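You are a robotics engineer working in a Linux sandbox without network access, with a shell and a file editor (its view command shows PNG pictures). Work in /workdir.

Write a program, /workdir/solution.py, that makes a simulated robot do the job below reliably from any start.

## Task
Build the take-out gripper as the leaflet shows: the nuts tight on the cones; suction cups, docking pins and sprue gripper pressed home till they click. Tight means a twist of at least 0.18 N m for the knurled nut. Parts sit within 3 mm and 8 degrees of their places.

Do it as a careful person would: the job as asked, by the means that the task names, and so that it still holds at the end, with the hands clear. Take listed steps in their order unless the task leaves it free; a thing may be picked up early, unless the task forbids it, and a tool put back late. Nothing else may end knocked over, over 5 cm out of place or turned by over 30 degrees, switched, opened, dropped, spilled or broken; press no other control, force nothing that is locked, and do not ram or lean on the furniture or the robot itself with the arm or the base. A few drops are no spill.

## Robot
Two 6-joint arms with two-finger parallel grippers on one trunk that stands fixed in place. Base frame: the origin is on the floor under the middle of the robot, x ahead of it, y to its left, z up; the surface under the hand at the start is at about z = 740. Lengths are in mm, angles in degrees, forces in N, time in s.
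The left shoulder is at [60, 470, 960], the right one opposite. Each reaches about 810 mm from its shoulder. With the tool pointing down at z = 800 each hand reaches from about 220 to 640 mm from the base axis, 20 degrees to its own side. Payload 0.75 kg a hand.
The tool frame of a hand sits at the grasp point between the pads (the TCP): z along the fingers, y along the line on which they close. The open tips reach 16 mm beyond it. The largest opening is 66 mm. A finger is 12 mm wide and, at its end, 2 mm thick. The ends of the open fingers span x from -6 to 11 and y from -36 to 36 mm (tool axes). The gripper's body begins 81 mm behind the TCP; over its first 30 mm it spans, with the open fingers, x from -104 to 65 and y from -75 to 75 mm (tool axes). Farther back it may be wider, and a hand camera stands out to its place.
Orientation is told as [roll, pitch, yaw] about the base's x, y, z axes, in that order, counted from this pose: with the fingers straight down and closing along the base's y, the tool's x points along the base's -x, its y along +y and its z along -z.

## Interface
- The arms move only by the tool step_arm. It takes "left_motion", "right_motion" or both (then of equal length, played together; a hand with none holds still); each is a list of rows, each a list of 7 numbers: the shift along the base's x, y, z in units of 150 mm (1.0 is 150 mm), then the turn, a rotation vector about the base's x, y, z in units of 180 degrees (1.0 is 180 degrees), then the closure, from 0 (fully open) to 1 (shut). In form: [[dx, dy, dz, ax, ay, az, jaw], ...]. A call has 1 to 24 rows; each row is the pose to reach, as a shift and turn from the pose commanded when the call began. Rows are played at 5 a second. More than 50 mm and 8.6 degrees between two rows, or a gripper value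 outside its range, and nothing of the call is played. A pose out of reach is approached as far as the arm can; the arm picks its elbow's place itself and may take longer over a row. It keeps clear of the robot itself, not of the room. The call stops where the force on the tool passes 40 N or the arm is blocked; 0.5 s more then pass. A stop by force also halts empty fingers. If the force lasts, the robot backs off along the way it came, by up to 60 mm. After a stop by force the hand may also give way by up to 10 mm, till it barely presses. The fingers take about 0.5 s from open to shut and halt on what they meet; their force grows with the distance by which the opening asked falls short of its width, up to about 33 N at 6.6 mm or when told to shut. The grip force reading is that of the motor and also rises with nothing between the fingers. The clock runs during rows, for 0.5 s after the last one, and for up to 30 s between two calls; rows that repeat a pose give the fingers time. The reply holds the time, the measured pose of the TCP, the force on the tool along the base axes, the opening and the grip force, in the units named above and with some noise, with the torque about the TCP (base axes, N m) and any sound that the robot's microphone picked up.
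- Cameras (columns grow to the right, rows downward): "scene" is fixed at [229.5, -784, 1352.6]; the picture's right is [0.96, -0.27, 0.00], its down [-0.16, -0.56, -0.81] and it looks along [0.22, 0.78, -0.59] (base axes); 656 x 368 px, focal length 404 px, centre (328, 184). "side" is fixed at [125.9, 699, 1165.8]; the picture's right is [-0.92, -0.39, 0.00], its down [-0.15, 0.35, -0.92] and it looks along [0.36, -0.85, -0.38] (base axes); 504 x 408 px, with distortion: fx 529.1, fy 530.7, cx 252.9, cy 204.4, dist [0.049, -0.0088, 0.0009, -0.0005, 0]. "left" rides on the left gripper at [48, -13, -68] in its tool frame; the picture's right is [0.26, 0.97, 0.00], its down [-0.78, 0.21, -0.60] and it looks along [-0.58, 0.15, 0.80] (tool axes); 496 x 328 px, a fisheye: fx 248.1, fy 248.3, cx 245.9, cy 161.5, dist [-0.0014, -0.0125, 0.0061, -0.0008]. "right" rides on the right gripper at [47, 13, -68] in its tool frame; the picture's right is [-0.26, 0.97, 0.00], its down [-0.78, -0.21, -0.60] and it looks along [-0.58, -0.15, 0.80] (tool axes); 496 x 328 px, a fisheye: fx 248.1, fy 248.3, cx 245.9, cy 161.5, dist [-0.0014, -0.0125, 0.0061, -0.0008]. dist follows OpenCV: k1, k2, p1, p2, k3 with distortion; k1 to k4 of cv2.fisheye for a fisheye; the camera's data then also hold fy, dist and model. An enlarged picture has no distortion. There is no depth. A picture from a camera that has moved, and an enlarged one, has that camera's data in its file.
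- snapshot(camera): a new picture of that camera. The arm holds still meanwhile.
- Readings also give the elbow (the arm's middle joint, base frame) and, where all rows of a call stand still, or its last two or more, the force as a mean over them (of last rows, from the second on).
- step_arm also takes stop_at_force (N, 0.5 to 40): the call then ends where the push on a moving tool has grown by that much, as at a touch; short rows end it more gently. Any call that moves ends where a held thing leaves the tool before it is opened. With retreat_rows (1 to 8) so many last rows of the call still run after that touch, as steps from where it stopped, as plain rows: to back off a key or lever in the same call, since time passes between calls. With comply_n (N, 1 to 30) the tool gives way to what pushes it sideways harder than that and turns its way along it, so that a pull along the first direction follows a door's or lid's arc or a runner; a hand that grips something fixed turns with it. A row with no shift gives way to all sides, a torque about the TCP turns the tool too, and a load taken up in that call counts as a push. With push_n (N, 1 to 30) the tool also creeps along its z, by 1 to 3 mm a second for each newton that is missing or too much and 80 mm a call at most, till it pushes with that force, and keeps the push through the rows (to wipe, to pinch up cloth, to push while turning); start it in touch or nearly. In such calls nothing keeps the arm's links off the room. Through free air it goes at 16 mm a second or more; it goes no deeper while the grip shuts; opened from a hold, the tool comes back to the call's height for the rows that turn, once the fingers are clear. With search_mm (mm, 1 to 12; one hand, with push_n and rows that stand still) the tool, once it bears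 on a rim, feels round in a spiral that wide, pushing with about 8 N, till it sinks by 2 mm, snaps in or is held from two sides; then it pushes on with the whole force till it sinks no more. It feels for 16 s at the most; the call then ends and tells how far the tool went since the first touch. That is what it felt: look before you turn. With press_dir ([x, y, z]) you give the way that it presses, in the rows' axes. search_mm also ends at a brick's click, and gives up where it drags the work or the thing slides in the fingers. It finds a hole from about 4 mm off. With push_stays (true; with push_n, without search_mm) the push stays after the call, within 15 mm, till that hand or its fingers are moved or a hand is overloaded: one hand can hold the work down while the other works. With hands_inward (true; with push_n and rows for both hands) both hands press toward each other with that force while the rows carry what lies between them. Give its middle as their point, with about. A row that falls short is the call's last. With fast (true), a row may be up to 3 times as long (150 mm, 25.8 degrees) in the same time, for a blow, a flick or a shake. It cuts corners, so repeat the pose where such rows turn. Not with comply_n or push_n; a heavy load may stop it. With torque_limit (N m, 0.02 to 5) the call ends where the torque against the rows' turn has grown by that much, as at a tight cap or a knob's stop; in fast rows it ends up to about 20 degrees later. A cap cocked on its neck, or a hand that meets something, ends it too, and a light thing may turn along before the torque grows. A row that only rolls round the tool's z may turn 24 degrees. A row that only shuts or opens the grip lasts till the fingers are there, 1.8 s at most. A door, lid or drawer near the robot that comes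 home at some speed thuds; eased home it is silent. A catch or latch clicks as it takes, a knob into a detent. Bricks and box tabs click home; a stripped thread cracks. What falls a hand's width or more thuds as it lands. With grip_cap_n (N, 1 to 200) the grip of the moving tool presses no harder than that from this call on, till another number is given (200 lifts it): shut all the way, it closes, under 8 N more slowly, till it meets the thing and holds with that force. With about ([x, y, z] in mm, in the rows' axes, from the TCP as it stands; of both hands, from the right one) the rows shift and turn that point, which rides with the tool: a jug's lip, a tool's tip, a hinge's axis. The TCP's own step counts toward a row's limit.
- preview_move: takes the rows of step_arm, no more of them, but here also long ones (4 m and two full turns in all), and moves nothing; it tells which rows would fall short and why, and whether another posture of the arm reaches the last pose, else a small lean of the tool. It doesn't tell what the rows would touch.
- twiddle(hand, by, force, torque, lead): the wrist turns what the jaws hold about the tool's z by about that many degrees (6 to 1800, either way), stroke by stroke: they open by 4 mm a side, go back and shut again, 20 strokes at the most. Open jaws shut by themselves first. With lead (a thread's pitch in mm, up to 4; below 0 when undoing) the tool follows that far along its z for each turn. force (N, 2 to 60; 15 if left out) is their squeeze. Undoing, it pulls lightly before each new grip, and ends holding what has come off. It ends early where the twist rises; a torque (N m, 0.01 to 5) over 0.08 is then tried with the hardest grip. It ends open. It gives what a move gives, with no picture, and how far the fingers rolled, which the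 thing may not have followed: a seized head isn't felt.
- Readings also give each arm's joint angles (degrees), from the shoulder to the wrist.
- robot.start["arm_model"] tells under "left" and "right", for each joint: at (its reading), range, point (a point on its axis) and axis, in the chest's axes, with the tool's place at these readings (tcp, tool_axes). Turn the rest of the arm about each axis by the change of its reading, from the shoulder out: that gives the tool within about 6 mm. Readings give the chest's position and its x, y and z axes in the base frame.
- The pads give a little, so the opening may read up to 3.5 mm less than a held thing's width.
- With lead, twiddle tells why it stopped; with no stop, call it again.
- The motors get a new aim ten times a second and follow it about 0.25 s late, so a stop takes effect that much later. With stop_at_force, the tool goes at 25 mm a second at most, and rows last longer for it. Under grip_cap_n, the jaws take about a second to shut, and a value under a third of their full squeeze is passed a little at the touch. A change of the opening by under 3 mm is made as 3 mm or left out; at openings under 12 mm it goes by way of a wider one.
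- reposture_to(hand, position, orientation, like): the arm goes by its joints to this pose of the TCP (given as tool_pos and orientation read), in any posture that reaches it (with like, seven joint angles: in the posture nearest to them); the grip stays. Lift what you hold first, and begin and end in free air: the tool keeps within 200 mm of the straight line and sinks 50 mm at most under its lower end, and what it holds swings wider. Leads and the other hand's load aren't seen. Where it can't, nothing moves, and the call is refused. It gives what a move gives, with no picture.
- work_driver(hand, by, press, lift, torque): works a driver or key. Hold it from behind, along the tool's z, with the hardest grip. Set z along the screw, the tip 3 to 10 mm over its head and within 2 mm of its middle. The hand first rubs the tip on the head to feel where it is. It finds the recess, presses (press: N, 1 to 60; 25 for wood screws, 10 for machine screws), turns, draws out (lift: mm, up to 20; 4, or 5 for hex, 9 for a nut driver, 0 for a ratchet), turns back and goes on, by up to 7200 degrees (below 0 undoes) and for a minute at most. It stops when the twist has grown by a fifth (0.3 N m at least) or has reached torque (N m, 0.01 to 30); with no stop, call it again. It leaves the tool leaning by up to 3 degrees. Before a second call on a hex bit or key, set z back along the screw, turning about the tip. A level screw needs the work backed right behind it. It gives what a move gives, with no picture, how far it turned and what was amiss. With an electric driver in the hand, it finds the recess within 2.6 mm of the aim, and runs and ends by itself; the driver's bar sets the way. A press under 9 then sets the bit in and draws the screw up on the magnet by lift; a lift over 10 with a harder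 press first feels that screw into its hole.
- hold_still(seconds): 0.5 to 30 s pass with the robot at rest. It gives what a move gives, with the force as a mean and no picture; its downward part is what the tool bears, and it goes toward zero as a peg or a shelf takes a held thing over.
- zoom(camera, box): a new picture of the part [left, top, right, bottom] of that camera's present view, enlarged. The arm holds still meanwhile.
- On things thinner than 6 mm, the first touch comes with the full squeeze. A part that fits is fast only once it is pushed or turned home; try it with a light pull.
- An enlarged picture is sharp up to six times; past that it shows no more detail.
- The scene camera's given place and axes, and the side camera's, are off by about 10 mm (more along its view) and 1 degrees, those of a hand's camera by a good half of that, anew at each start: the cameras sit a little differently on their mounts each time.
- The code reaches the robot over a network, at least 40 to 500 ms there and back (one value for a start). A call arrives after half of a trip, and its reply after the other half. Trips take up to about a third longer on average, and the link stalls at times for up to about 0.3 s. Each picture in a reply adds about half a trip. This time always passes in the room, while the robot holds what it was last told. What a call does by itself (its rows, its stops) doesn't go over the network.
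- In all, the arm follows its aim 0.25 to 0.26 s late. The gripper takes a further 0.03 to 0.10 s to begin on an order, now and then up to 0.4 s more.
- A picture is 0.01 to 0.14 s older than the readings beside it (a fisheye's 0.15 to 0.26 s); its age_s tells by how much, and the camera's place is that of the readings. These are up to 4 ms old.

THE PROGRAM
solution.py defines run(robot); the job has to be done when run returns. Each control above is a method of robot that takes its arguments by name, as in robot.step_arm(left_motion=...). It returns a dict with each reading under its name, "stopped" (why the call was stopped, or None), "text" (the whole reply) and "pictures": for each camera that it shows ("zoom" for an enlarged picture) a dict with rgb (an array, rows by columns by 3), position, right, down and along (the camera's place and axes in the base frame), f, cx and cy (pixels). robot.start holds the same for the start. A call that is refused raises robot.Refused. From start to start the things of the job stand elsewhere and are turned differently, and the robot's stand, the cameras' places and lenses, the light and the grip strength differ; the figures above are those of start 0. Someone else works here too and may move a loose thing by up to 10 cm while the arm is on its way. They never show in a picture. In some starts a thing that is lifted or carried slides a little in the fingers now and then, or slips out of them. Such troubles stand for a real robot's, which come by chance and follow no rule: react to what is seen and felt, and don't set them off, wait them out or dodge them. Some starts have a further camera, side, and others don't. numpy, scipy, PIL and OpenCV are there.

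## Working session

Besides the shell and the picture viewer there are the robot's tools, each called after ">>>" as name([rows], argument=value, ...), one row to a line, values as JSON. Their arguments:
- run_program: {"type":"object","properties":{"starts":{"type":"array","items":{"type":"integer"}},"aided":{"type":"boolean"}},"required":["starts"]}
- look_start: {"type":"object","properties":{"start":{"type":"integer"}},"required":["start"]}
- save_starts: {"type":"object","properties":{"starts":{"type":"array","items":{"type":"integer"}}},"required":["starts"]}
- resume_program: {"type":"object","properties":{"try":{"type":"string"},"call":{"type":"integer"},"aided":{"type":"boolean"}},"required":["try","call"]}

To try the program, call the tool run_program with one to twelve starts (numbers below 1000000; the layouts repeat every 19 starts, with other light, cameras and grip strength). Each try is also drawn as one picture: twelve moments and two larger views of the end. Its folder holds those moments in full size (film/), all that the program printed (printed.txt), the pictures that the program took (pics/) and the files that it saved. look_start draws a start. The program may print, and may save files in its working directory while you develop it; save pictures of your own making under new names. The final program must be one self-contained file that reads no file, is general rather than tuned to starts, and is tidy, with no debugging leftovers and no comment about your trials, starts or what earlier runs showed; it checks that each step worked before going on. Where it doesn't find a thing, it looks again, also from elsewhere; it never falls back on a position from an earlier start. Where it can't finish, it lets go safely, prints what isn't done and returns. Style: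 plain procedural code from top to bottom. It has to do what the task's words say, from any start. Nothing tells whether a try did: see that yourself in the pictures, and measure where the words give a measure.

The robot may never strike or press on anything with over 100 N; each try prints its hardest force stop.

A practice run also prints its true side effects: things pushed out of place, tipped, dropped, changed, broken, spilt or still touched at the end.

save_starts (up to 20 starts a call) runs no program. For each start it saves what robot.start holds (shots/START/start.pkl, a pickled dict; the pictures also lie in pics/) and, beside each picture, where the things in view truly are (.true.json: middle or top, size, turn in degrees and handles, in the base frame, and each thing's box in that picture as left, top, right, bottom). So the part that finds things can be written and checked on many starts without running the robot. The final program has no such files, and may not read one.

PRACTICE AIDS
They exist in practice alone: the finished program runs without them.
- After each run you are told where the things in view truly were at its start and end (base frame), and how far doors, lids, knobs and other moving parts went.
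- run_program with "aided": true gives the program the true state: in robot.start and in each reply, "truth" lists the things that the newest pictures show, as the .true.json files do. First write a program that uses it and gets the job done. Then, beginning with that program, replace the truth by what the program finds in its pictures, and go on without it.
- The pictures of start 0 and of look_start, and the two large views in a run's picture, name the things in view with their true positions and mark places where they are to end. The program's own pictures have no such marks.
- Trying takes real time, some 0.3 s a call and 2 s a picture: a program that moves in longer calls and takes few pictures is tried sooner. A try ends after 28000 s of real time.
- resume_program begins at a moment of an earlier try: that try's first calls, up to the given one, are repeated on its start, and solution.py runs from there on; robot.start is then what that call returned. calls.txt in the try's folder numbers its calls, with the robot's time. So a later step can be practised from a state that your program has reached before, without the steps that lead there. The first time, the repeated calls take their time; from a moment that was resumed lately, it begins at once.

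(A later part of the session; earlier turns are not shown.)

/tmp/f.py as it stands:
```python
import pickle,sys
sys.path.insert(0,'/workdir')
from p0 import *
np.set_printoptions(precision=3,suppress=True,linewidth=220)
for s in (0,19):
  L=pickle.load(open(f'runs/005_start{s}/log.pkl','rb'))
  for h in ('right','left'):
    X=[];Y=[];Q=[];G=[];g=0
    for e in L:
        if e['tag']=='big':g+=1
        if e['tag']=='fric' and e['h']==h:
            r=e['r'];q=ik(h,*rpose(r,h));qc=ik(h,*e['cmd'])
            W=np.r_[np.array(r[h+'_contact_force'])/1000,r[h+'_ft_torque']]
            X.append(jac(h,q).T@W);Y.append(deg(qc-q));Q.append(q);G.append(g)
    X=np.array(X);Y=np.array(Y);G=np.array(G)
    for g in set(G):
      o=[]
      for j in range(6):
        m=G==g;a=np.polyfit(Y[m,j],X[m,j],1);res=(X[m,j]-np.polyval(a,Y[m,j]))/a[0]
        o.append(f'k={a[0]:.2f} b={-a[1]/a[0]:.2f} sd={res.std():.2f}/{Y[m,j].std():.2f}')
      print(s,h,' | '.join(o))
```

```bash
cd /workdir; cat src/d.py
```

```text
# ---------------------------------------------------------------- planning

# For each kind: the opening that passes over it, the heights at which it is gripped, the height over
# the plate at which its foot meets the stud or the hole, and the height at which it is let go.
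OPENING = {"cone": 45.0, "nut": 36.0, "cup": 38.0, "sprue": 34.0, "pin": 28.0}
GRIP_HEIGHTS = {"cone": (0,), "nut": (0,), "cup": (15, 22), "sprue": (33, 50), "pin": (48, 62)}
SIDE_GRIP_HEIGHTS = {"cone": (8, 11), "nut": (8, 11), "cup": (17,), "sprue": (35, 47), "pin": (45, 60)}
ENTRY = {"cone": STUD_HEIGHT, "nut": STUD_HEIGHT, "cup": STUD_HEIGHT, "sprue": 0.0, "pin": 0.0}
HOME = {"cone": 0.0, "nut": 22.0, "cup": 46.0, "sprue": -12.0, "pin": -13.0}
THREAD_START, THREAD_PITCH = 31.0, 1.5
TIGHT_TWIST, LAST_STROKE = 0.18, rad(18)
TILTS = rad([0, 8, -8, 15, -15, 21, -21, 27, -27, 33, -33, 39, -39, 45, -45])
SPINS = np.array([about_z(angle) for angle in rad(np.arange(0, 360, 10))])
HOOK_HEIGHT = {"cone": 19.5, "nut": 11.5, "cup": 22.0}
PADS = FINGERTIP - 5 * UP
ROOMY, TIGHT, BARELY, SCRAPING = 12.0, 4.0, 0.0, -2.5
NEVER = -1000.0


def make_grip(kind, tilt, height, aside=0.0, cost=0.0):
    """How a part sits in the hand: its foot and its axes in the tool frame."""
    R = attitude(0, tilt)
    height = max(height, 2.5 + abs(5.5 * np.sign(tilt) - aside) * abs(np.sin(tilt)) + 5 * np.cos(tilt))
    pads = FINGERTIP + (aside, 0, -10 if height > 30 else -5)
    end_on = 10 * max(tilt - rad(15), 0) * (height > 30)
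    return SimpleNamespace(kind=kind, foot=pads - height * R[2], R=R.T, cost=cost + 4 * abs(tilt) + 0.2 * (tilt < 0) + end_on)


def rolled(grip, angle):
    """The grip with the fingers closing along a sloping line, which a soft part allows."""
    slope = turn(angle * np.cross([0, 1, 0], grip.R[:, 2]))
    return SimpleNamespace(kind=grip.kind, foot=PADS + slope @ (grip.foot - PADS), R=slope @ grip.R,
                           cost=grip.cost + 25 * abs(angle))


def seated(kind, foot, R):
    """The grip that the pads make of a pose: the part midway between them and, unless it is soft, square to them."""
    along = (PADS - foot) @ R[:, 2]
    middle = (foot + along * R[:, 2]) * (1, 0, 1)
    if kind != "cup":
        R = turn(np.cross(R[:, 2], R[:, 2] * (1, 0, 1))) @ R
    return SimpleNamespace(kind=kind, foot=middle - along * R[:, 2], R=R)


def list_grips(kind):
    grips = [make_grip(kind, tilt, height, aside, 2.5 * k + abs(aside))
             for k, height in enumerate(GRIP_HEIGHTS[kind]) for tilt in TILTS for aside in (0, -2.5, 2.5)]
    angles = rad([0, 9, -9, 16, -16] if kind == "cup" else [0])
    return sorted((rolled(grip, angle) for grip in grips for angle in angles), key=lambda grip: grip.cost)


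def list_side_grips(kind):
    """Grips for a part that has fallen."""
    return [SimpleNamespace(kind=kind, foot=FINGERTIP - depth * UP - height * R[2], R=R.T, cost=cost)
            for cost, depth in ((0.0, 7.0), (1.5, 3.5)) for height in SIDE_GRIP_HEIGHTS[kind]
            for R in (attitude(0, tilt) for tilt in rad(np.r_[-150:-29:6, 30:151:6]))]


GRIPS = {kind: list_grips(kind) for kind in GRIP_HEIGHTS}
SIDE_GRIPS = {kind: list_side_grips(kind) for kind in GRIP_HEIGHTS}


def tool_pose(grip, foot, R):
    """The pose of the tool that has its part at this foot with these axes."""
    axes = R @ grip.R.T
    return foot - axes @ grip.foot, axes


def make_place(kind, point, R=LEVEL, final=False, keyed=False):
    """A pose for a part, measured from the plate; where it is keyed, the turn about the part's axis matters."""
    return SimpleNamespace(kind=kind, point=np.array(point), R=R, final=final, keyed=keyed, on_table=point[2] < -20)


def list_places():
    points = {"cone": STUDS, "nut": STUDS, "sprue": HOLES[1:2], "cup": STUDS, "pin": HOLES[::2]}
    return [make_place(kind, point + HOME[kind] * UP, final=True, keyed=kind == "sprue")
            for kind in points for point in points[kind]]


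def open_places(kind):
    return [place for place in W.places if place.kind == kind and not any(part.place is place for part in W.parts)]


def place_pose(place):
    return on_plate(place.point), about_z(W.plate[3]) @ place.R


def stack_under(foot):
    return [part for part in W.parts if norm((part.foot - foot)[:2]) < 8]


def strain(hand, p, R):
    """A little for each awkward thing in a posture."""
    q = np.abs(np.degrees(joints_for(hand, p, R))).T
    return (0.05 * np.maximum(0, stretch(hand, p, R) - 565) + 0.08 * np.maximum(0, 28 - q[4])
            + 0.002 * q[5] + 0.03 * np.maximum(0, q[5] - 145) + 0.004 * q[3])


def rate_spins(hand, grip, foot, R, rise, sunk):
    """For each spin of a grip about the part's axis: how well the hand can be there (0 is best), and its room.

    The fingertips may reach below the part's lowest point by as much as sunk gives.
    An arm at full stretch counts as short of room.
    """
    p, axes = tool_pose(grip, foot, R @ SPINS)
    able = reachable(hand, p + rise * UP, axes, UTMOST_REACH) & ((np.abs(axes[:, 2, 1]) < 0.1) | (R[2, 2] > 0.9))
    scores, room = np.full((2, len(SPINS)), NEVER)
    if able.any():
        points = placed(hand_points(OPENING[grip.kind]), p, axes)
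        able &= reachable(hand, p, axes, UTMOST_REACH)
        able &= points[:, :FINGER_ENDS, 2].min(1) > foot[2] - foot_over_floor(grip.kind, R) - sunk
    if able.any():
        room[able] = clearance(points[able], stack_under(foot), FINGER_ENDS)
        scores = -(ROOMY - np.minimum(room, ROOMY)) ** 2 / ROOMY - strain(hand, p, axes)
        at_ease = reachable(hand, p + rise * UP, axes) & reachable(hand, p, axes)
        room = np.where(at_ease, room, np.minimum(room, TIGHT - 1))
    return scores, room


def with_room(rating, least):
    return np.where(rating[1] >= least, rating[0], NEVER)


def rate_taking(hand, grip, part):
    return rate_spins(hand, grip, part.foot, part.R, 40.0, -1.0)


def rate_putting(hand, grip, place):
    rise = 20.0 if place.on_table else ENTRY[place.kind] - place.point[2] + 8
    return rate_spins(hand, grip, *place_pose(place), rise, 5.0 if place.on_table else 20.0)


def plan_transfer(part, place, least, memo):
    """The best way to carry a part to a place, or just to take it up, in one grip; None if there is none."""
    def rated(rate, hand, grip, thing):
        key = hand, id(grip), id(thing)
        if key not in memo:
            memo[key] = thing, rate(hand, grip, thing)
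        return with_room(memo[key][1], least)

    best = None
    for grip in (SIDE_GRIPS if has_fallen(part) else GRIPS)[part.kind]:
        if best and best.score > -grip.cost - 0.5:
            break
        for hand in HANDS:
            taking = rated(rate_taking, hand, grip, part)
            if taking.max() == NEVER:
                continue
            putting = rated(rate_putting, hand, grip, place) if place else np.zeros(len(SPINS))
            if place and place.keyed:
                putting = np.maximum(putting, np.roll(putting, len(SPINS) // 2))
            else:
                putting = putting.max()
            scores = taking + putting - grip.cost
            if scores.max() > (best.score if best else NEVER / 2):
                p, R = tool_pose(grip, part.foot, part.R @ SPINS[scores.argmax()])
                best = SimpleNamespace(score=scores.max(), part=part, place=place, hand=hand, p=p, R=R, shift=None)
    return best


def moved(part, foot, R):
    return SimpleNamespace(**dict(vars(part), foot=foot, R=R))


def by_reach(spots):
    return sorted(spots, key=lambda spot: max(norm(place_pose(spot)[0] - shoulder) for shoulder in SHOULDER.values()))


def table_places(part, tilts=(0,)):
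    """Free places on the table, those in easy reach of both arms first."""
    spots = [make_place(part.kind, (x, y, TABLE_Z - PLATE_Z + foot_over_floor(part.kind, R)), R)
             for x in np.arange(-150, 60, 20.0) for y in np.arange(-300, 301, 20.0) for R in rest_axes(tilts)]
    shapes = np.array([part_points(part.kind, *place_pose(spot)) for spot in spots])
    room = clearance(shapes, [part], shapes.shape[1])
    return by_reach(spot for spot, gap, shape in zip(spots, room, shapes) if gap > 24 and shape[:, 0].min() > 245)


def standing_places(part, keyed=False):
    """Where a part can be stood on its way: a rod in a free hole of the plate, the others on the table."""
    if part.kind not in RODS:
        return table_places(part)[:24]
    holes = [hole for hole in HOLES if all(other is part for other in stack_under(on_plate(hole)))]
    return by_reach(make_place(part.kind, hole - 6 * UP, about_z(angle), keyed=keyed)
                    for hole in holes for angle in rad([0, 45, 90, 135] if keyed else [0]))


def best_plan(plans):
    return max(filter(None, plans), key=lambda plan: plan.score, default=None)


def plan_relay(part, spots, goals, least, memo):
    """A move to one of the spots from which the part can go on to one of the goals."""
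    plans, others = [], [other for other in W.parts if other is not part]
    for spot in spots:
        first = plan_transfer(part, spot, least, memo)
        if first:
            parts, W.parts, there = W.parts, others, moved(part, *place_pose(spot))
            second = best_plan([plan_transfer(there, goal, TIGHT, memo) for goal in goals])
            W.parts = parts
            if second:
                first.score += second.score
                plans.append(first)
        if len(plans) >= (12 if part.kind in RODS or has_fallen(part) else 4):
            break
    return best_plan(plans)


def plan_righting(part):
    """A move that stands a fallen part up or else lays it down so that the next move can; None if there is none."""
    stands, memo = standing_places(part), {}
    for least in (TIGHT, BARELY, SCRAPING):
        if plan_transfer(part, None, least, memo):
            plan = best_plan(plan_transfer(part, spot, least, memo) for spot in stands)
            plan = plan or plan_relay(part, table_places(part, REST_TILTS[part.kind][:1])[:120], stands[:3], least, memo)
            if plan:
                return plan
    return None


def hook_attitudes():
    """Tool axes at which one corner of the shut fingers is lowest, and that corner."""
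    R = np.array([attitude(heading, lean) @ about_z(spin) for heading in rad(np.arange(0, 360, 10))
                  for lean in rad(np.arange(20, 61, 4)) for spin in rad(np.arange(0, 360, 10))])
    R = R[(np.abs(R[:, 2, 0]) > 0.25) & (np.abs(R[:, 2, 1]) < 0.65)]
    return R, FINGERTIP - np.column_stack([5.5 * np.sign(R[:, 2, 0]), 2 * np.clip(R[:, 2, 1] / 0.4, -1, 1), 0 * R[:, 2, 2]])


def hook_point(part):
    """Where a corner of the shut fingers gets a hold: in the bore of a standing part, on the back of a fallen one."""
    if has_fallen(part):
        return np.r_[middle_point(part)[:2], top_of(part) - 4]
    return part.foot + HOOK_HEIGHT[part.kind] * UP


def best_hooks(part):
    """The best poses in which a hand has a corner of its shut fingers at the part's hook point."""
    R, corner = hook_attitudes()
    p = hook_point(part) - np.einsum("nij,nj->ni", R, corner)
    fingers, hooks = hand_points(0), []
    for hand in HANDS:
        able = np.flatnonzero(reachable(hand, p + 12 * UP, R, UTMOST_REACH) & reachable(hand, p, R, UTMOST_REACH))
        able = able[plate_distance(placed(fingers[:2 * len(FINGER):7], p[able], R[able])).min(-1) > -4]
        for some in np.array_split(able, len(able) // 300 + 1) if len(able) else ():
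            room = clearance(placed(fingers, p[some], R[some]), [part], FINGER_ENDS)
            scores = np.minimum(room, ROOMY) - 3 * np.abs(R[some, 2, 1]) - strain(hand, p[some], R[some]) / 2
            hooks += [SimpleNamespace(score=score, part=part, hand=hand, p=p[k], R=R[k], corner=corner[k])
                      for score, k in zip(scores, some)]
    return sorted(hooks, key=lambda hook: -hook.score)[:60]


def plan_slide(part):
    """How to draw a part over the table, out of a tight corner, with the shut fingers; None if there is no way."""
    if floor_of(part) > TABLE_Z + 2 or not (has_fallen(part) or part.kind in HOOK_HEIGHT):
        return None
    hooks, fingers, shape, best = best_hooks(part), hand_points(0), part_points(part.kind, part.foot, part.R), None
    stand_in = "cone" if part.kind == "cone" else "nut"       # needs as much room as a part that lies
    parts, W.parts = W.parts, [other for other in W.parts if other is not part]
    for direction in rad(np.arange(0, 360, 15)):
        for length in (30, 45, 60, 80, 100, 125):
            shift = length * about_z(direction)[:, 0]
            way = np.outer(np.linspace(0, 1, length // 10 + 1), shift)
            room = clearance(shape + way[:, None], (), len(shape))
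            able = [hook for hook in hooks if reachable(hook.hand, hook.p + shift + 12 * UP, hook.R, UTMOST_REACH)]
            near_edge = part.foot[0] + shift[0] < min(part.foot[0], W.plate[0] - 170) - 1
            if room.min() < min(room[0], 8) - 1 or near_edge or not able:
                break
            there = SimpleNamespace(kind=stand_in, foot=np.r_[(middle_point(part) + shift)[:2], TABLE_Z], R=LEVEL)
            taking = plan_transfer(there, None, 8.0, {})
            if taking:
                for hook in able[:12]:
                    room = clearance(placed(fingers, hook.p + way, hook.R), (), FINGER_ENDS)
                    score = hook.score + min(room.min(), ROOMY) - min(room[0], ROOMY) - 0.015 * length + taking.score / 5
                    if best is None or score > best.score:
                        best = SimpleNamespace(**dict(vars(hook), score=score, room=room.min(), shift=shift))
                break
    W.parts = parts
    return best if best and best.room > SCRAPING else None


def hemmed_in(part):
    """Whether a part would be hard to take even with the others of its kind gone."""
    parts, W.parts = W.parts, [other for other in W.parts if other is part or other.kind != part.kind or not is_loose(other)]
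    plan = plan_transfer(part, None, TIGHT, {})
    W.parts = parts
    return plan is None


def choose_pair(kind):
    """The part to go on with and its place, such that all parts of the kind get there with the least trouble.

    A part that is hemmed in goes first, since each mounted part leaves less room.
    """
    parts, places, memo = loose_parts(kind), open_places(kind), {}
    plans = [[not has_fallen(part) and plan_transfer(part, place, TIGHT, memo) for place in places] for part in parts]
    scores = np.array([[plan.score if plan else -25 for plan in row] for row in plans])
    urgency = [35 * (not any(row) and hemmed_in(part)) - 4 * part.setbacks for part, row in zip(parts, plans)]
    i, j = max(zip(*linear_sum_assignment(scores, maximize=True)), key=lambda pair: scores[pair] + urgency[pair[0]])
    return parts[i], places[j]


def plan_standing(part, place):
    """A move of a standing part: straight to its place, to a resting place, or a slide; None if there is none."""
    memo, spots = {}, standing_places(part, place.keyed)

    def carry(least):
        return plan_transfer(part, place, least, memo) or plan_relay(part, spots, [place], least, memo)

    free = plan_transfer(part, None, TIGHT, memo)
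    slide = None if free else plan_slide(part)
    steady = slide and part.kind != "cup"
    plan = (carry(TIGHT) if free else steady and slide.room > TIGHT and slide) or carry(2.0) or (steady and slide)
    return plan or carry(BARELY) or carry(SCRAPING) or slide


def plan_move(part, place):
    """The next move of a part toward a place."""
    plan = plan_righting(part) or plan_slide(part) if has_fallen(part) else plan_standing(part, place)
    if not plan:
        raise Trouble(f"no way was found to bring a {part.kind} to its place")
    return plan


def plan_strokes(foot):
    """The hand, the grip and the longest sweep of spins with which a nut can be turned."""
    plans, count = [], len(SPINS)
    for tilt in TILTS:
        grip = make_grip("nut", tilt, 0, 0.0 if tilt else -1.5)
        for hand in HANDS:
            free = with_room(rate_spins(hand, grip, foot, LEVEL, 12.0, 0.0), 7.0) > -4.5
            q = joints_for(hand, *tool_pose(grip, foot, SPINS))
            joined = free & np.roll(free, 1) & (np.abs(q - np.roll(q, 1, 0)).max(1) < rad(25))
            for first in range(count):
                steps = np.argmin(np.r_[joined[(first - np.arange(30)) % count], False])
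                plans.append((steps - 10 * abs(tilt) - 3 * (tilt != 0) - 0.1 * (tilt < 0), steps, hand, grip, first))
    _, steps, hand, grip, first = max((plan for plan in plans if plan[1] >= 2), key=lambda plan: plan[0], default=[0] * 5)
    if not steps:
        raise Trouble("no way was found to turn a nut")
    return hand, grip, first * 2 * np.pi / count, steps * 2 * np.pi / count
```

```bash
cd /workdir; sed -n 1,330p src/e.py
```

```text
# ---------------------------------------------------------------- looking about

SIGHT = unit(np.array([0.0, -0.25, 1.0]))       # in the camera's axes, a little above the fingers

# Viewpoints as swing, tilt, flip, distance; and points of the table, for the left arm, as x, y, swing.
CALIBRATION = [(-15, 0, 0, 380), (0, 5, 0, 230), (50, 15, 0, 190), (-50, 25, 0, 190), (0, 35, 0, 170), (45, 30, 1, 200)]
SURVEY = [(290, 110, 0), (570, 110, 20), (570, 350, 0), (320, 350, 0)]


def side(hand):
    return np.sign(SHOULDER[hand][1])


def viewpoint(hand, target, swing, tilt, flip, distance, lowest=0.0):
    """A free tool pose whose camera looks at the target, or None."""
    arm = W.arm[hand]
    R = attitude(bearing(hand, target) - side(hand) * rad(swing), rad(tilt), flip)
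    p = target - distance * (R @ arm.mount_R @ SIGHT) - R @ arm.mount_p
    for rise in range(0, 150, 10):
        there = within_reach(hand, p + rise * UP, R)
        if there[2] > lowest and clearance(placed(hand_points(FULL_OPENING), there, R)) > 22:
            return (there, R) if reachable(hand, there, R) else None
    return None


def in_sight(hand, p, R, points):
    """The share of the points that the hand's camera would see from a pose."""
    arm = W.arm[hand]
    eye = p + R @ arm.mount_p
    rays = points[:, None] + (eye - points)[:, None] * np.linspace(0.01, 1, 40)[None, :, None]
    hidden = np.min([plate_distance(rays), leaflet_distance(rays) + 5, box_distance(rays, DECK_CENTRE, LEVEL, DECK_HALF) + 10], 0)
    return ((hidden.min(1) > 0) & (unit(points - eye) @ (R @ arm.mount_R @ SIGHT) > np.cos(rad(27)))).mean()


def viewpoints(hand, points, distance):
    """Poses from which the points can be seen, the best first."""
    target, rated = points.mean(0), []
    for swing in (0, 30, -30, 60, -60, 90, -90):
        for tilt, flip in ((0, 0), (15, 0), (30, 0), (15, 1), (30, 1), (42, 1)):
            pose = viewpoint(hand, target, swing, tilt, flip, distance)
            if pose:
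                ray = pose[0] + pose[1] @ W.arm[hand].mount_p - target
                rated.append((in_sight(hand, *pose, points) + 0.3 * unit(ray)[2] - norm(ray) / 700 - abs(swing) / 2000, pose))
    return [pose for _, pose in sorted(rated, key=lambda entry: -entry[0])]


def look_from(hand, pose):
    travel(hand, *pose, rest=2)
    return look(hand)


def find_plate(hand):
    """Sight the plate from high up, trying other aims till it is found."""
    guess = W.plate[:3].copy()
    for dx, dy in ((0, 0), (-70, 0), (70, 0), (0, 100), (0, -100), (-70, 100), (-70, -100), (70, 100), (70, -100)):
        pose = viewpoint(hand, guess + (dx, dy, 0), *CALIBRATION[0], lowest=870)
        if pose and sight_plate(look_from(hand, pose), 70 if W.sightings else 180):
            return
    raise Trouble("the base plate was not found")


def calibrate(hand):
    """Fit an arm's error model to views of the plate, then look over its side of the table."""
    use(hand)
    find_plate(hand)
    W.leaflet = np.array([W.plate[0] + 150, W.plate[1], 0.0])
    pictures, sighted = [], 0
    for settings in CALIBRATION[1:] * 2:
        pose = viewpoint(hand, W.plate[:3], *settings, lowest=870)
        if pose and sighted < len(CALIBRATION) - 1:
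            view = look_from(hand, pose)
            sighted += bool(sight_plate(view, 60 if sighted < 3 else 0) or sight_plate(view, 60))
            pictures.append((hand, view.picture))
    if sighted < 3:
        raise Trouble(f"the {hand} camera could not make out the base plate")
    for x, y, swing in SURVEY:
        pose = viewpoint(hand, np.array([x, side(hand) * y, TABLE_Z]), swing, 0, 0, 290, lowest=870)
        if pose:
            pictures.append((hand, look_from(hand, pose).picture))
    return pictures


def survey():
    pictures = calibrate("right") + calibrate("left")
    find_leaflet(make_view(*entry) for entry in pictures)
    for entry in pictures:
        notice(make_view(*entry))
    search(list(SHAPES))


def search(kinds):
    """Look round the plate and then over the table till no part of these kinds is missing."""
    near = [on_plate(np.array([x, y, TABLE_Z - PLATE_Z])) for x, y in
            ((100, 70), (100, -70), (0, 160), (0, -160), (-105, 70), (-105, -70), (130, 200), (130, -200))]
    far = [np.array([x, y, TABLE_Z]) for y in (250, -250, 430, -430) for x in (270, 450, 630)]
    last = [W.last_seen[kind] for kind in kinds if kind in W.last_seen]
    for target in last + [on_plate(0 * UP)] * bool(last) + sorted(near + far, key=lambda p: norm(p - last[0]) if last else 0):
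        if all(missing(kind) <= 0 for kind in kinds):
            break
        hand = "left" if target[1] > 0 else "right"
        log('search', hand, target, [(k, missing(k)) for k in kinds])  #D
        use(hand)
        for pose in viewpoints(hand, circle(target + 10 * UP, 20.0, 12)[0], 240)[3 * W.vain_searches:][:1]:
            notice(look_from(hand, pose))
    W.vain_searches = W.vain_searches + 1 if any(missing(kind) > 0 for kind in kinds) else 0


def other_rest(view, part, fit):
    """A way of resting that explains the picture of a part much better than its fit does, or None."""
    if fit and fit.share > 0.7:
        return None
    middle, floor = middle_point(part), TABLE_Z if floor_of(part) < RACK_FLOOR + 5 else W.plate[2]
    others = [other for other in loose_parts(part.kind) if other is not part]
    for ray in blobs(view, part.kind, floor):
        point = on_ray(view, ray, middle[2])
        if norm(point - middle) < min([45] + [norm(point - middle_point(other)) for other in others]):
            other = part_on_ray(view, part.kind, ray, floor, True)
            if other and other.share > (fit.share + 0.15 if fit else 0.45):
                return other
    return None


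def inspect(hand, part, hover):
    """Find a loose part exactly, from where the hand waits over it if it can be seen from there."""
    poses = [hover] if in_sight(hand, *hover, part_points(part.kind, part.foot, part.R)) > 0.85 else []
    for attempt in range(4):
        poses = poses or viewpoints(hand, part_points(part.kind, part.foot, part.R), 140)[attempt // 2:8:4]
        if not poses:
            break
        view = look_from(hand, poses.pop(0))
        notice(view)
        if not any(other is part for other in W.parts):
            break
        view = open_view(view, part.kind, floor_of(part), part)
        fit = fit_resting(view, part.kind, part.foot, part.R, 6)
        other = other_rest(view, part, fit)
        log('   inspect', part.kind, part.foot, fit and (fit.foot - part.foot, round(fit.share, 2), round(fit.scale, 1), round(fit.like.seen, 2), round(fit.like.inside, 2), round(fit.like.rim, 2)), truth(part))  #D
        if other:
            log('   OTHER REST', middle_point(other), other.R[:, 2], round(other.share, 2))  #D
            part.foot, part.R = other.foot, other.R
        elif fit and fit.scale > (1.2 if attempt == 0 else 0.9) and (fit.share > 0.45 or part.kind == "pin"):
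            part.foot, part.R = fit.foot, fit.R
            if part.kind != "sprue" or has_fallen(part):
                return
            angle, mark = jaw_turn(view, part.foot, LEVEL)
            log('   jaws', np.degrees(angle), mark)  #D
            part.R = about_z(angle)
            if mark is not None or attempt >= 2:
                return
    forget(part)
    raise Trouble(f"a {part.kind} was not where it had been seen")


# ---------------------------------------------------------------- handling

HELD_GAP = {"cone": 34.2, "nut": 25.9, "cup": 22.0, "sprue": 20.6, "pin": 15.0}
FEELERS = [(0, 0), (0, 0)] + [2.0 * about_z(angle)[:2, 0] for angle in rad([0, 180, 90, 270])]


def grips_it(hand, kind):
    return abs(W.arm[hand].gap - HELD_GAP[kind]) < (6.5 if kind == "cup" else 3.0)


def hover_pose(plan):
    """Where the hand waits, with its fingertips clear of the part's top."""
    return lifted(plan.hand, plan.p, plan.R, max(top_of(plan.part) + 40 - plan.p[2], 25))


def close_in(hand, p, R, point, start=8.0):
    """Bring a point of the tool down to where a pose has it, the last stretch slowly; tells whether it got there."""
    glide(hand, p + start * UP, R, step=6)
    if norm((tool_point(hand, point) - p - R @ point)[:2]) > 3:
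        glide(hand, p + (start + 5) * UP, R)
        glide(hand, p + start * UP, R, step=2)
    return creep(hand, point, p + R @ point)


def come_down(hand, p, R, start):
    """Go straight down to a pose from a height over it."""
    over = p + start * UP if reachable(hand, p + start * UP, R, UTMOST_REACH) else lifted(hand, p, R, start)[0]
    glide(hand, over, R)
    settle(hand, over, R, 1.5, 2)
    arrived = close_in(hand, p, R, FINGERTIP, 12.0)
    say('down', hand, p)  #D
    if not arrived:
        relax(hand)
        if true_pose(hand)[0][2] > p[2] + 3:
            raise Trouble(f"the {hand} fingers met something on their way down")


def see_in_hand(view, doubt):
    """Measure how the held part sits between the fingers; doubt is by how many mm it is likely to have slid."""
    arm = W.arm[view.hand]
    kind, (p, R) = arm.held.kind, true_pose(view.hand, view.q)
    grip, soft = seated(kind, arm.grip.foot, arm.grip.R), kind == "cup"
    pinch = np.interp(arm.gap, (21.3, 25.3), (0.85, 1.0)) if soft else 1.0
    mark = find_dot(view, arm.held.foot + MARK_HEIGHT[kind] * arm.held.R[:, 2]) if soft else None

    def rate(slid, drop=0, tilt=0, roll=0):
        swing = turn(rad([roll, tilt, 0]))
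        foot, axes = p + R @ (PADS + swing @ (grip.foot - PADS)) - drop * UP, R @ swing @ grip.R
        give = (4.0 if soft else 1.5 if mark is None else 6.0) * slid
        spread = [slid, 0.8, slid, rad(give if soft else 0.5), rad(give), rad(give if soft else 0.5)]
        fit = fit_part(view, kind, foot, axes, R, spread, 2.5 * slid, pinch, mark)
        return (fit.edges.good.sum() / max(len(fit.edges.good), 30) if fit else 0.0), fit

    def merit(entry):
        """An outline tells little of a tilt, so a great change of tilt needs more evidence."""
        return entry[0] - min(0.45 * norm(np.cross(entry[1].R[:, 2], R @ grip.R[:, 2])), 0.2) if entry[1] else 0.0

    score, fit = rate(doubt)
    log('   inhand', kind, arm.grip.foot, fit and (R.T @ (fit.foot - p) - arm.grip.foot, np.degrees(turn_vector(R.T @ fit.R @ arm.grip.R.T)), round(score, 2), fit.edges.good.sum()), mark)  #D
    if score < 0.8:
        others = [rate(3.0, drop) for drop in range(-18, int(BULK[kind][1] / 2) + 1, 6)]
        others += [rate(3.0, drop, tilt) for drop in (0, -6) for tilt in (-45, -30, -15, 15, 30, 45)]
        others += [rate(2.0, 0, tilt, roll) for tilt in (-15, 0, 15) for roll in (-14, 14) if soft]
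        other = max(others, key=merit)
        if other[0] > 0.6 and merit(other) > score + 0.08:
            score, fit = other
            log('   INHAND other', R.T @ (fit.foot - p) - arm.grip.foot, np.degrees(turn_vector(R.T @ fit.R @ arm.grip.R.T)), round(score, 2), truth(arm.held))  #D
    W.dbg = score  #D
    if score < 0.5:
        return False
    grip = SimpleNamespace(kind=kind, foot=R.T @ (fit.foot - p), R=R.T @ fit.R)
    if kind == "sprue":
        end_on = unit(view.p - fit.foot - MARK_HEIGHT[kind] * fit.R[:, 2]) @ fit.R[:, 2] > np.cos(rad(35))
        angle, mark = jaw_turn(view, fit.foot, fit.R, 5.0 if end_on else 2.5)
        log('   jaws', np.degrees(angle), mark, end_on, truth(arm.held))  #D
        if mark is not None:
            fit = end_on and rate(1.5)[1] or fit
            grip = SimpleNamespace(kind=kind, foot=R.T @ (fit.foot - p), R=R.T @ fit.R @ about_z(angle))
    arm.grip, arm.held.foot, arm.held.R = grip, fit.foot, R @ grip.R
    return True


def take(plan):
    hand, part, arm = plan.hand, plan.part, W.arm[plan.hand]
    hover = hover_pose(plan)
    change_opening(hand, OPENING[part.kind])
    travel(hand, *hover)
    come_down(hand, plan.p, plan.R, hover[0][2] - plan.p[2] - 16)
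    set_opening(hand, 0)
    say('shut', hand, plan.p)  #D
    if not grips_it(hand, part.kind):
        set_opening(hand, OPENING[part.kind])
        raise Trouble(f"the fingers did not shut on the {part.kind}")
    p, R = true_pose(hand)
    arm.held, arm.at_place, arm.failures = part, None, int(not plan.place.final)
    arm.grip = seated(part.kind, R.T @ (part.foot - p), R.T @ part.R)
    glide(hand, p + 20 * UP, R, step=7)
    rise(hand, 25)
    see_in_hand(look(hand), 1.5)


def slide(plan):
    """Set a corner of the shut fingers on a part's hook point and draw the part over the table."""
    hand, part = plan.hand, plan.part
    change_opening(hand, 0)
    travel(hand, *hover_pose(plan))
    bore = plan.p + plan.R @ plan.corner
    close_in(hand, plan.p + 7 * UP, plan.R, plan.corner, 6.0)
    steer(hand, plan.corner, bore + 3 * UP, 1.0)
    say('over bore', hand, plan.p)  #D
    creep(hand, plan.corner, bore, force=2.5)
    say('in bore', hand, plan.p)  #D
    shot(part.foot)  #D
    drive(hand, [joints_for(hand, plan.p, plan.R)], rest=1, free=False, push=3.0)
    say('pressing', hand, plan.p)  #D
    glide(hand, plan.p + plan.shift, plan.R, step=5, free=False, push=3.0)
    say('slid', hand, plan.p + plan.shift)  #D
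    p, R = true_pose(hand)
    part.foot = part.foot + (p + R @ plan.corner - bore) * (1, 1, 0)
    shot(part.foot)  #D
    glide(hand, *lifted(hand, p, R, 8), step=3, free=False)
    rise(hand, 25)


def foot_height(hand):
    return W.arm[hand].held.foot[2] - W.plate[2]


def press_home(hand, point, floor, hardest):
    """Push straight down, harder and harder, till there is a click or a point of the tool has sunk to a floor point."""
    before = tool_point(hand, point)
    for _ in range(0, hardest, 4):
        here = tool_point(hand, point)
        if W.clicked or here[2] < floor[2]:
            break
        nudge(hand, point, np.r_[0.5 * (floor - here)[:2], min(here[2] - before[2], 0.0)], push=4.0)
        before = here
        say(f'push {_ + 4} {tool_point(hand, point)[2] - W.plate[2]:.1f} {(floor - tool_point(hand, point))[:2]}', hand)  #D
    relax(hand)


def lead_in(hand, place, mouth):
    """Lower the held part onto its stud or into its hole, stirring it lightly on the rim; tells whether it has entered."""
    kind, foot = place.kind, W.arm[hand].grip.foot
    depth = min(ENTRY[kind] - place.point[2] + 1, 8 if kind in ("cone", "nut") else 14)
    W.clicked = False
    steer(hand, foot, mouth, 0.7)
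    log('   aimed', tool_point(hand, foot) - mouth)  #D
    creep(hand, foot, mouth - 4 * UP, stride=2.0, force=1.5)
    for radius in (1.5, 2.5, 3.5, 4.5, 0):
        log(f'   entering {foot_height(hand):.1f} err', tool_point(hand, foot) - mouth, W.reply[hand + '_contact_force'], radius)  #D
        if foot_height(hand) < ENTRY[kind] - 3.2:
            creep(hand, foot, np.r_[(mouth + tool_point(hand, foot))[:2] / 2, mouth[2] - depth], stride=3.0)
            log(f'   sunk {foot_height(hand):.1f} err', tool_point(hand, foot) - mouth, W.reply[hand + '_contact_force'])  #D
            return W.clicked or foot_height(hand) < ENTRY[kind] - 4.5
        if radius:
            stir(hand, foot, mouth, radius, 1.0)
    return False


def lead_home(hand, place, pose_at):
    """Take a part that has entered all the way down; tells whether it can be let go there."""
    kind, foot = place.kind, W.arm[hand].grip.foot
    if kind in ("cone", "nut"):
        end = THREAD_START if kind == "nut" else HOME[kind]
        glide(hand, *pose_at(end + 8), step=5, free=False)
        glide(hand, *pose_at(end - 1), step=3, free=False, rest=1)
        if foot_height(hand) > end + 1.5:
            nudge(hand, foot, 0 * UP, push=5.0)
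        relax(hand)
        say(f'lowered {foot_height(hand):.1f}', hand, pose_at(end)[0])  #D
        return foot_height(hand) < end + 4
    p, R = pose_at(HOME[kind] - 3)
    press_home(hand, foot, p + R @ foot, 20 * place.final)
    return W.clicked or not place.final or (kind != "sprue" and foot_height(hand) < HOME[kind] + 5)
```

```bash
cd /workdir; sed -n 330,540p src/e.py; cat src/f.py; cat src/dev.py
```

```text
    return W.clicked or not place.final or (kind != "sprue" and foot_height(hand) < HOME[kind] + 5)


def press_on_top(part):
    """Push a part that sits in its place home with the shut fingertips."""
    hand, R = part.left_by
    top = place_pose(part.place)[0] + BULK[part.kind][1] * UP
    edge = FINGERTIP - (5.5 * np.clip(R[2, 0] / 0.2, -1, 1), 0, 0)
    p, W.clicked = top - R @ edge, False
    use(hand)
    change_opening(hand, 0)
    travel(hand, *lifted(hand, p, R, 30))
    close_in(hand, p + 12 * UP, R, edge, 5.0)
    steer(hand, edge, top + 5 * UP, 1.0)
    creep(hand, edge, top - 10 * UP)
    press_home(hand, edge, top - 12 * UP, 24)
    rise(hand, 30)
    part.setbacks += 1
    height = None if W.clicked else height_in_place(look(hand), part)
    part.tight = W.clicked or (part.setbacks > 2 and height is not None and height < HOME[part.kind] + 1)
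    if not part.tight:
        raise Trouble(f"a {part.kind} would not click home")


def let_go(hand, place):
    arm = W.arm[hand]
    part, arm.held = arm.held, None
    foot, part.R = place_pose(place)
    part.foot = np.r_[part.foot[:2], TABLE_Z + foot_over_floor(part.kind, part.R)] if place.on_table else foot
    part.foot[2] += (THREAD_START - HOME["nut"]) * (place.final and part.kind == "nut")
    p, R = true_pose(hand)
    if place.final:
        part.place, part.left_by, part.setbacks = place, (hand, R), 0
        part.tight = part.kind == "cone" or (part.kind != "nut" and W.clicked)
    set_opening(hand, OPENING[part.kind])
    glide(hand, p + 12 * UP, R, step=6)
    rise(hand, max(top_of(part), 0 if place.on_table else W.plate[2] + STUD_HEIGHT) + 20 - p[2])
    if place.final:
        confirm(hand, part)


def confirm(hand, part):
    """Make sure that a part is where it was left."""
    view = look(hand)
    height_in_place(view, part)  #D
    for attempt in range(3):
        if attempt:
            poses = viewpoints(hand, part_points(part.kind, part.foot, part.R), 160)[4 * attempt - 4:]
            view = look_from(hand, poses[0]) if poses else view
        like = likeness(view, part.kind, part.foot, part.R)
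        log('   confirm', round(like.seen, 2), round(like.inside, 2))  #D
        if like.seen > 0.3 and like.inside > 0.25:
            return
    forget(part)
    raise Trouble(f"a {part.kind} did not stay in its place")


def set_down(hand, place, pose_at):
    """Leave the held part on the table."""
    foot = W.arm[hand].grip.foot
    close_in(hand, *pose_at(place.point[2] + 3), foot)
    creep(hand, foot, np.r_[tool_point(hand, foot)[:2], place_pose(place)[0][2] - 2], stride=1.5, force=2.5)
    say('set down', hand, pose_at(place.point[2])[0])  #D
    relax(hand)
    let_go(hand, place)


def rate_placing(hand, place, least):
    """For each spin of the held part, how well it can be left at a place."""
    scores = with_room(rate_putting(hand, W.arm[hand].grip, place), least)
    if place.keyed:
        scores[np.arange(len(SPINS)) % (len(SPINS) // 2) > 0] = NEVER
    return scores


def put(hand, place):
    """Carry the held part to a place and leave it there."""
    arm = W.arm[hand]
    entry = place.point[2] + 12 if place.on_table else ENTRY[place.kind]
    spin, offset, feelers, doubts = None, np.zeros(3), list(FEELERS), 0

    def pose_at(height):
        foot, R = place_pose(place)
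        return tool_pose(arm.grip, foot + offset + (height - place.point[2]) * UP, R @ SPINS[spin])

    def choose_spin():
        scores = rate_placing(hand, place, SCRAPING)
        if scores.max() == NEVER:
            raise Trouble(f"the {place.kind} can't be brought to its place as it is held")
        return spin if spin is not None and scores[spin] > scores.max() - 3 else scores.argmax()

    for attempt in range(len(FEELERS) + 4):
        spin = choose_spin()
        hover = lifted(hand, *pose_at(entry), 24)
        if DROP(hand, hover): raise Trouble('dropped')  #D
        view = look_from(hand, hover)
        if not (arm.gap > 6 if place.on_table else grips_it(hand, place.kind)):
            raise Trouble(f"the {place.kind} is no longer held as it was")
        seen = None if place.on_table else sight_plate(view)
        sure = see_in_hand(view, 1.0 if attempt == 0 else 2.0)
        if spin != choose_spin() or norm(lifted(hand, *pose_at(entry), 24)[0] - hover[0]) > 10:
            continue
        if place.on_table:
            return set_down(hand, place, pose_at)
        doubts += not sure
        if not sure and doubts == 1:
            continue
        if not sure and place.kind not in ("cone", "nut"):
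            arm.failures += 2
            raise Trouble(f"the {place.kind} can't be made out in the fingers")
        offset = np.r_[feelers.pop(0), 0.0]
        offset += 0.7 * seeming_shift(view, seen, place.point + (entry - place.point[2]) * UP) if seen else 0
        close_in(hand, *pose_at(entry + 4), arm.grip.foot)
        p, R = pose_at(entry)
        arm.at_place = place
        if lead_in(hand, place, p + R @ arm.grip.foot) and lead_home(hand, place, pose_at):
            return let_go(hand, place)
        arm.at_place = None
        shot(arm.held.foot)  #D
        relax(hand)
        glide(hand, *pose_at(entry + 8), step=4, free=False)
        if not feelers:
            break
    raise Trouble(f"the {place.kind} would not go into its place")


def seeming_shift(view, seen, point):
    """How far from where the model has it a point of the plate appeared in a picture."""
    return view.p + view.R @ seen.R.T @ (point - seen.p) - on_plate(point)


def height_in_place(view, part):
    """The height of a mounted part's foot over the plate, or None where it can't be made out."""
    fit = fit_part(view, part.kind, part.foot, part.R, LEVEL, [0.5, 0.5, 4.0, FIXED, FIXED, FIXED], 5)
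    like = fit and likeness(view, part.kind, fit.foot, fit.R)
    log('   in place', part.kind, fit and (fit.foot - on_plate(part.place.point), round(fit.edges.good.mean(), 2), fit.edges.good.sum(), round(like.inside, 2)), truth(part))  #D
    if fit is None or fit.edges.good.sum() < 12 or fit.edges.good.mean() < 0.3 or like.inside < 0.3:
        return None
    return fit.foot[2] - W.plate[2]


def tighten(nut):
    """Run a nut down its stud, stroke by stroke, till it sits on its cone and the fingers slip round it."""
    hand, grip, first, sweep = plan_strokes(place_pose(nut.place)[0])
    upright = abs(grip.R[0, 2]) < 0.01
    log('tighten', hand, np.degrees([np.arcsin(grip.R[0, 2]), first, sweep]))  #D

    def pose_at(spin, rise=0.0):
        return tool_pose(grip, nut.foot + rise * UP, about_z(spin))

    def swing(end, sink=0.0, **options):
        axes = true_pose(hand)[1] @ grip.R
        start = first - sweep / 2 + wrap(np.arctan2(axes[1, 0], axes[0, 0]) - first + sweep / 2)
        count = int(abs(end - start) / rad(21 if options.get("fast") else 7.3)) + 1
        way = zip(np.linspace(start, end, count + 1)[1:], np.linspace(0, -sink, count + 1)[1:])
        drive(hand, [joints_for(hand, *pose_at(*step)) for step in way], **options)

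    def stroke(start, angle, **options):
        """Grip, turn and let go; gives the torque that was read at the end, or None if the turn was stopped."""
        swing(start, fast=upright)
        settle(hand, *pose_at(start), 1.3, 3)
        set_opening(hand, 0)
        if not grips_it(hand, "nut"):
            raise Trouble("the fingers did not shut on the nut")
        sink = min(THREAD_PITCH * angle / (2 * np.pi), nut.foot[2] - W.plate[2] - HOME["nut"])
        try:
            swing(start - angle, sink, free=False, push=2.0, **options)
            torque = W.reply[hand + "_ft_torque"][2]
            nut.foot[2] -= sink
        except Trouble:
            torque = None
        say('stroke %d' % np.degrees(angle), hand, pose_at(start - angle)[0]); log('      grip', W.reply[hand + '_grip_force'], np.degrees(W.arm[hand].q[5]))  #D
        set_opening(hand, OPENING["nut"] + 4)
        return torque

    use(hand)
    change_opening(hand, OPENING["nut"] + 4)
    nut.foot[:2] = place_pose(nut.place)[0][:2]
    stud_top = W.plate[2] + STUD_HEIGHT
    sight_plate(look_from(hand, lifted(hand, *pose_at(first), stud_top + 18 - nut.foot[2])))
    come_down(hand, *pose_at(first), stud_top + 6 - nut.foot[2])
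    idle, turned, seated_stalls = [], 0.0, 0
    while turned < rad(4000):
        for _ in range(int(np.ceil(rad(235) / sweep))):
            torque = stroke(first, sweep, torque_limit=0.14, fast=upright)
            turned += sweep
            if torque is None or (idle and torque > np.median(idle) + 0.14):
                torque = None
                break
            idle.append(torque)
        height = height_in_place(look(hand), nut)
        if height is not None:
            nut.foot[2] = W.plate[2] + max(height, HOME["nut"])
        if torque is None:
            torques = [stroke(first - min(phase, sweep - LAST_STROKE), LAST_STROKE, rest=1) for phase in rad([0, 12, 24])]
            twists = [torque - np.median(idle or [0.08]) for torque in torques if torque is not None]
            log('   twists', np.round(twists, 2).tolist(), np.median(idle or [0.08]))  #D
            height = height_in_place(look(hand), nut)
            seated_stalls += height is None or height < HOME["nut"] + 2
            if seated_stalls >= (1 if max(twists, default=0) > TIGHT_TWIST + 0.04 else 3):
                nut.foot[2], nut.tight = W.plate[2] + HOME["nut"], True
                return rise(hand, stud_top + 18 - nut.foot[2])
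    raise Trouble("a nut would not run down its stud")


# ---------------------------------------------------------------- the job

STEPS = {"cone": "cone(s) to set on the studs", "nut": "nut(s) to tighten", "sprue": "sprue gripper to press home",
         "cup": "suction cup(s) to press home", "pin": "docking pin(s) to press home"}


def advance(kind):
    """Make one move toward having the parts of a kind mounted."""
    if missing(kind) > 0 and not (W.vain_searches and loose_parts(kind)):
        search([kind])
    if not loose_parts(kind):
        raise Trouble(f"no loose {kind} was found")
    part, place = choose_pair(kind)
    part.setbacks += 1
    plan = plan_move(part, place)
    for _ in range(3):
        log('plan', kind, part.foot, part.R[:, 2], place.point, plan.hand, 'score %.1f' % plan.score, 'shift', plan.shift, 'z', plan.R[:, 2], plan.shift is None and (plan.place.point, plan.place.R[:, 2]))  #D
        hand, hover = plan.hand, hover_pose(plan)
        use(hand)
        change_opening(hand, OPENING[kind])
        inspect(hand, part, hover)
        plan = plan_move(part, place)
        if plan.hand == hand and norm(hover_pose(plan)[0] - hover[0]) < 40:
            break
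    use(plan.hand)
    if plan.shift is not None:
        slide(plan)
    else:
        take(plan)
        put(plan.hand, plan.place)
    part.setbacks = max(part.setbacks - 1, 0)


def put_away(hand):
    """Find a place for a part that is still in the hand: the more often it has failed, the plainer the place."""
    arm, part = W.arm[hand], W.arm[hand].held
    arm.failures += 1 if grips_it(hand, part.kind) else 3
    places = open_places(part.kind) * (arm.failures < 2) + standing_places(part) * (arm.failures < 3)
    places += table_places(part)[:40] + table_places(part, REST_TILTS[part.kind])[:120]
    for place in places:
        if rate_placing(hand, place, TIGHT).max() > NEVER:
            return put(hand, place)
    raise Trouble(f"no place was found for the {part.kind} in the hand")


def recover():
    """After trouble: draw back, and find a place for what is in a hand or write it off."""
    for hand in HANDS:
        arm = W.arm[hand]
        if arm.held:
            set_opening(hand, 0)
            place, arm.at_place = arm.at_place, None
            if place and (arm.gap < 6 or foot_height(hand) < ENTRY[place.kind] - 4.5):
                let_go(hand, place)
            elif arm.gap < 6:
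                log('LOST', arm.held.kind, arm.held.foot, arm.gap)  #D
                forget(arm.held)
                arm.held = None
        elif arm.gap > FULL_OPENING * (1 - arm.jaw) + 3:
            set_opening(hand, arm.gap + 10)
        if true_pose(hand)[0][2] < 900:
            rise(hand, 40)
        if arm.held:
            put_away(hand)


def persist(work, done, patience):
    """Repeat a piece of work till it is done, putting up with so many setbacks."""
    setback, before = False, None
    for _ in range(50):
        try:
            if setback:
                recover()
            setback = False
            if done():
                return
            before = W.reply
            work()
        except Trouble as trouble:
            log('TROUBLE', trouble)  #D
            patience, setback = patience - (5 if W.reply is before else 1), True
            if patience < 0 or W.vain_searches >= 4:
                raise
    raise Trouble("the work made no headway")


def slack_parts(kind):
    return [part for part in W.parts if part.kind == kind and part.place and not part.tight]


def work_on(kind):
    if not slack_parts(kind):
        advance(kind)
    elif kind == "nut":
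        tighten(slack_parts(kind)[0])
    else:
        press_on_top(slack_parts(kind)[0])


def undone(kind):
    return len(open_places(kind)) + len(slack_parts(kind))


def withdraw(hand):
    """Leave whatever the hand holds on the table, and go clear of the work."""
    W.arm[hand].failures = 3
    try:
        persist(lambda: put_away(hand) if W.arm[hand].held else park(hand), lambda: parked(hand) and not W.arm[hand].held, 3)
    except Trouble as trouble:
        print(f"The {hand} hand could not be withdrawn: {trouble}.")


def run(robot):
    robot = Spy(robot)  #D
    begin(robot)
    keep_cams(robot)  #D
    try:
        for hand in HANDS:
            take_over(hand)
        persist(survey, lambda: W.parts, 2)
        checkpoint('survey')  #D
        for kind in STEPS:
            if ONLY and kind not in ONLY: continue  #D
            W.vain_searches = 0
            persist(lambda: work_on(kind), lambda: not undone(kind), 12)
            checkpoint(kind)  #D
    except Trouble as trouble:
        print(f"Stopped: {trouble}.")
    except Exception: log(format_exc()); print('CRASH', format_exc()[-300:])  #D
    dump()  #D
    W.vain_searches = 0
    for hand in sorted(HANDS, key=lambda hand: not W.arm[hand].held):
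        withdraw(hand)
    left = [f"{undone(kind)} {name}" for kind, name in STEPS.items() if undone(kind)]
    print("Not done: " + ", ".join(left) + "." if left else "The take-out gripper is built.")

# ---- development only
import pickle, time, sys
from traceback import format_exc
np.set_printoptions(precision=1, suppress=True, linewidth=250)
LOG = []
LOGFILE = []
class Spy:
    def __init__(s, robot):
        s.robot, s.start, s.Refused, s.n, s.truth = robot, robot.start, robot.Refused, 0, robot.start.get('truth')
        s.txt = open('texts.txt', 'w'); LOGFILE.append(open('log.txt', 'w'))
    def __getattr__(s, name):
        def call(**kw):
            r = getattr(s.robot, name)(**kw); s.n += 1
            if r.get('truth') is not None: s.truth = r['truth']
            if name == 'zoom' and kw['camera'] in HANDS:
                pic = dict(r['pictures']['zoom']); pic['rgb'] = cv2.imencode('.jpg', pic['rgb'], [1, 95])[1]
                LOG.append(dict(n=s.n, hand=kw['camera'], picture=pic, truth=r.get('truth'), state=pickle.dumps({k: v for k, v in state().items() if k != 'sightings'})))
            short = {k: (v if 'motion' not in k else (len(v), np.round(v[-1], 3).tolist())) for k, v in kw.items()}
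            lines = [l for l in r['text'].split('\n') if not l.startswith(('left_', 'right_', 'chest', 'time_s', 'left joints', 'right joints'))]
            s.txt.write(f"{s.n} t={r.get('time_s')} {name} {short} stopped={r.get('stopped')} gap={r.get('left_finger_gap')},{r.get('right_finger_gap')} | {' / '.join(lines)[:400]}\n"); s.txt.flush()
            heard = [l for l in lines if l.startswith('heard') or 'out of reach' in l]
            if heard or r.get('stopped'): log('   !!', heard, r.get('stopped'))
            return r
        return call
def log(*a):
    if LOGFILE: print(f"{W.robot.n:4d} {W.reply.get('time_s', 0):6.0f}", ' '.join(str(x) for x in a).replace('np.float64', '').replace('np.int64', '').replace('array', '').replace('np.float32', ''), file=LOGFILE[0], flush=True)
def state(): return {k: v for k, v in vars(W).items() if k not in ('robot', 'reply')}
def checkpoint(name):
    pickle.dump((W.robot.n, state()), open(f'cp_{name}.pkl', 'wb')); log('CHECKPOINT', name)
def restore(robot, blob):
    import base64, zlib
    n, st = pickle.loads(zlib.decompress(base64.b64decode(blob))); vars(W).update(st); W.robot = robot; robot.n = n; W.reply = robot.start
DRIVES = []
def dump(): pickle.dump(LOG, open('log.pkl', 'wb')); pickle.dump(DRIVES, open('drives.pkl', 'wb'))
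def say(tag, hand, goal=None):
    p, R = true_pose(hand)
    log('  ', tag, 'err', None if goal is None else p - goal, 'F', np.array(W.reply[hand + '_contact_force']), 'Tz', W.reply[hand + '_ft_torque'][2], 'gap', W.arm[hand].gap)
def truth(part):
    T = [t for t in (W.robot.truth or []) if part.kind in t['name']]
    if not T: return ''
    t = min(T, key=lambda t: norm(np.array(t['centre'][:2]) - middle_point(part)[:2])); return 'TRUE', t['centre'], t['yaw'], t['tilt']
def shot(X, half=60):
    cam = 'side' if 'side' in W.cams else 'scene'; p = W.cams[cam]
    d = np.array(X) + 15 * UP - p['position']; z = d @ p['along']
    u, v = p['cx'] + p['f'] * d @ p['right'] / z, p['cy'] + p['f'] * d @ p['down'] / z; w = half * p['f'] / z
    H, Wd = p['shape']
    if SHOTS and 0 < u < Wd and 0 < v < H: W.robot.zoom(camera=cam, box=[float(x) for x in (max(0, u - w), max(0, v - w), min(Wd, u + w), min(H, v + w))]); log('   shot', cam)
SHOTS = True
def keep_cams(robot):
    W.cams = {k: dict({a: b for a, b in p.items() if a != 'rgb'}, shape=p['rgb'].shape[:2]) for k, p in robot.start['pictures'].items()}
def drawfit(view, edges, k=1, im=None):
    if im is None: im = cv2.resize(view.rgb[..., ::-1].astype(np.uint8), None, fx=k, fy=k, interpolation=cv2.INTER_CUBIC)
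    for uv, i in zip(edges.uv, edges.good): cv2.circle(im, tuple(((uv + .5) * k - .5).round().astype(int)), 1, (0, 255, 0) if i else (255, 0, 255), -1)
    return im
DROPS = {}
def DROP(hand, hover):
    kind = W.arm[hand].held.kind
    if DROPS.get(kind, 0) <= 0 or getattr(W.arm[hand].held, 'dropped', 0) or abs(W.arm[hand].grip.R[2, 2]) < 0.75: return False
    if not hasattr(W, 'drops'): W.drops = dict(DROPS)
    if W.drops[kind] <= 0: return False
    W.drops[kind] -= 1
    rng = np.random.default_rng(int(W.reply['time_s']))
    p, R = true_pose(hand); u = rng.uniform(0.0, 0.6); goal = p + (hover[0] - p) * u; goal[2] = max(p[2], hover[0][2])
    goal = within_reach(hand, goal, R)
    for t in (25, -25, 15, -15, 0):
        R2 = R @ about_y(rad(t)); g2 = within_reach(hand, goal + 10 * UP, R2)
        if reachable(hand, g2, R2) and clearance(placed(moving_points(hand), g2, R2), [W.arm[hand].held]) > 10:
            R = R2; travel(hand, g2, R); break
    log('DROP', kind, W.arm[hand].held.foot)
    order_opening(hand, 50); glide(hand, true_pose(hand)[0] + 30 * np.r_[unit((hover[0] - p)[:2]), 0.2], R, step=8, rest=3)
    forget(W.arm[hand].held); W.arm[hand].held = None
    return True
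ONLY = ()
```

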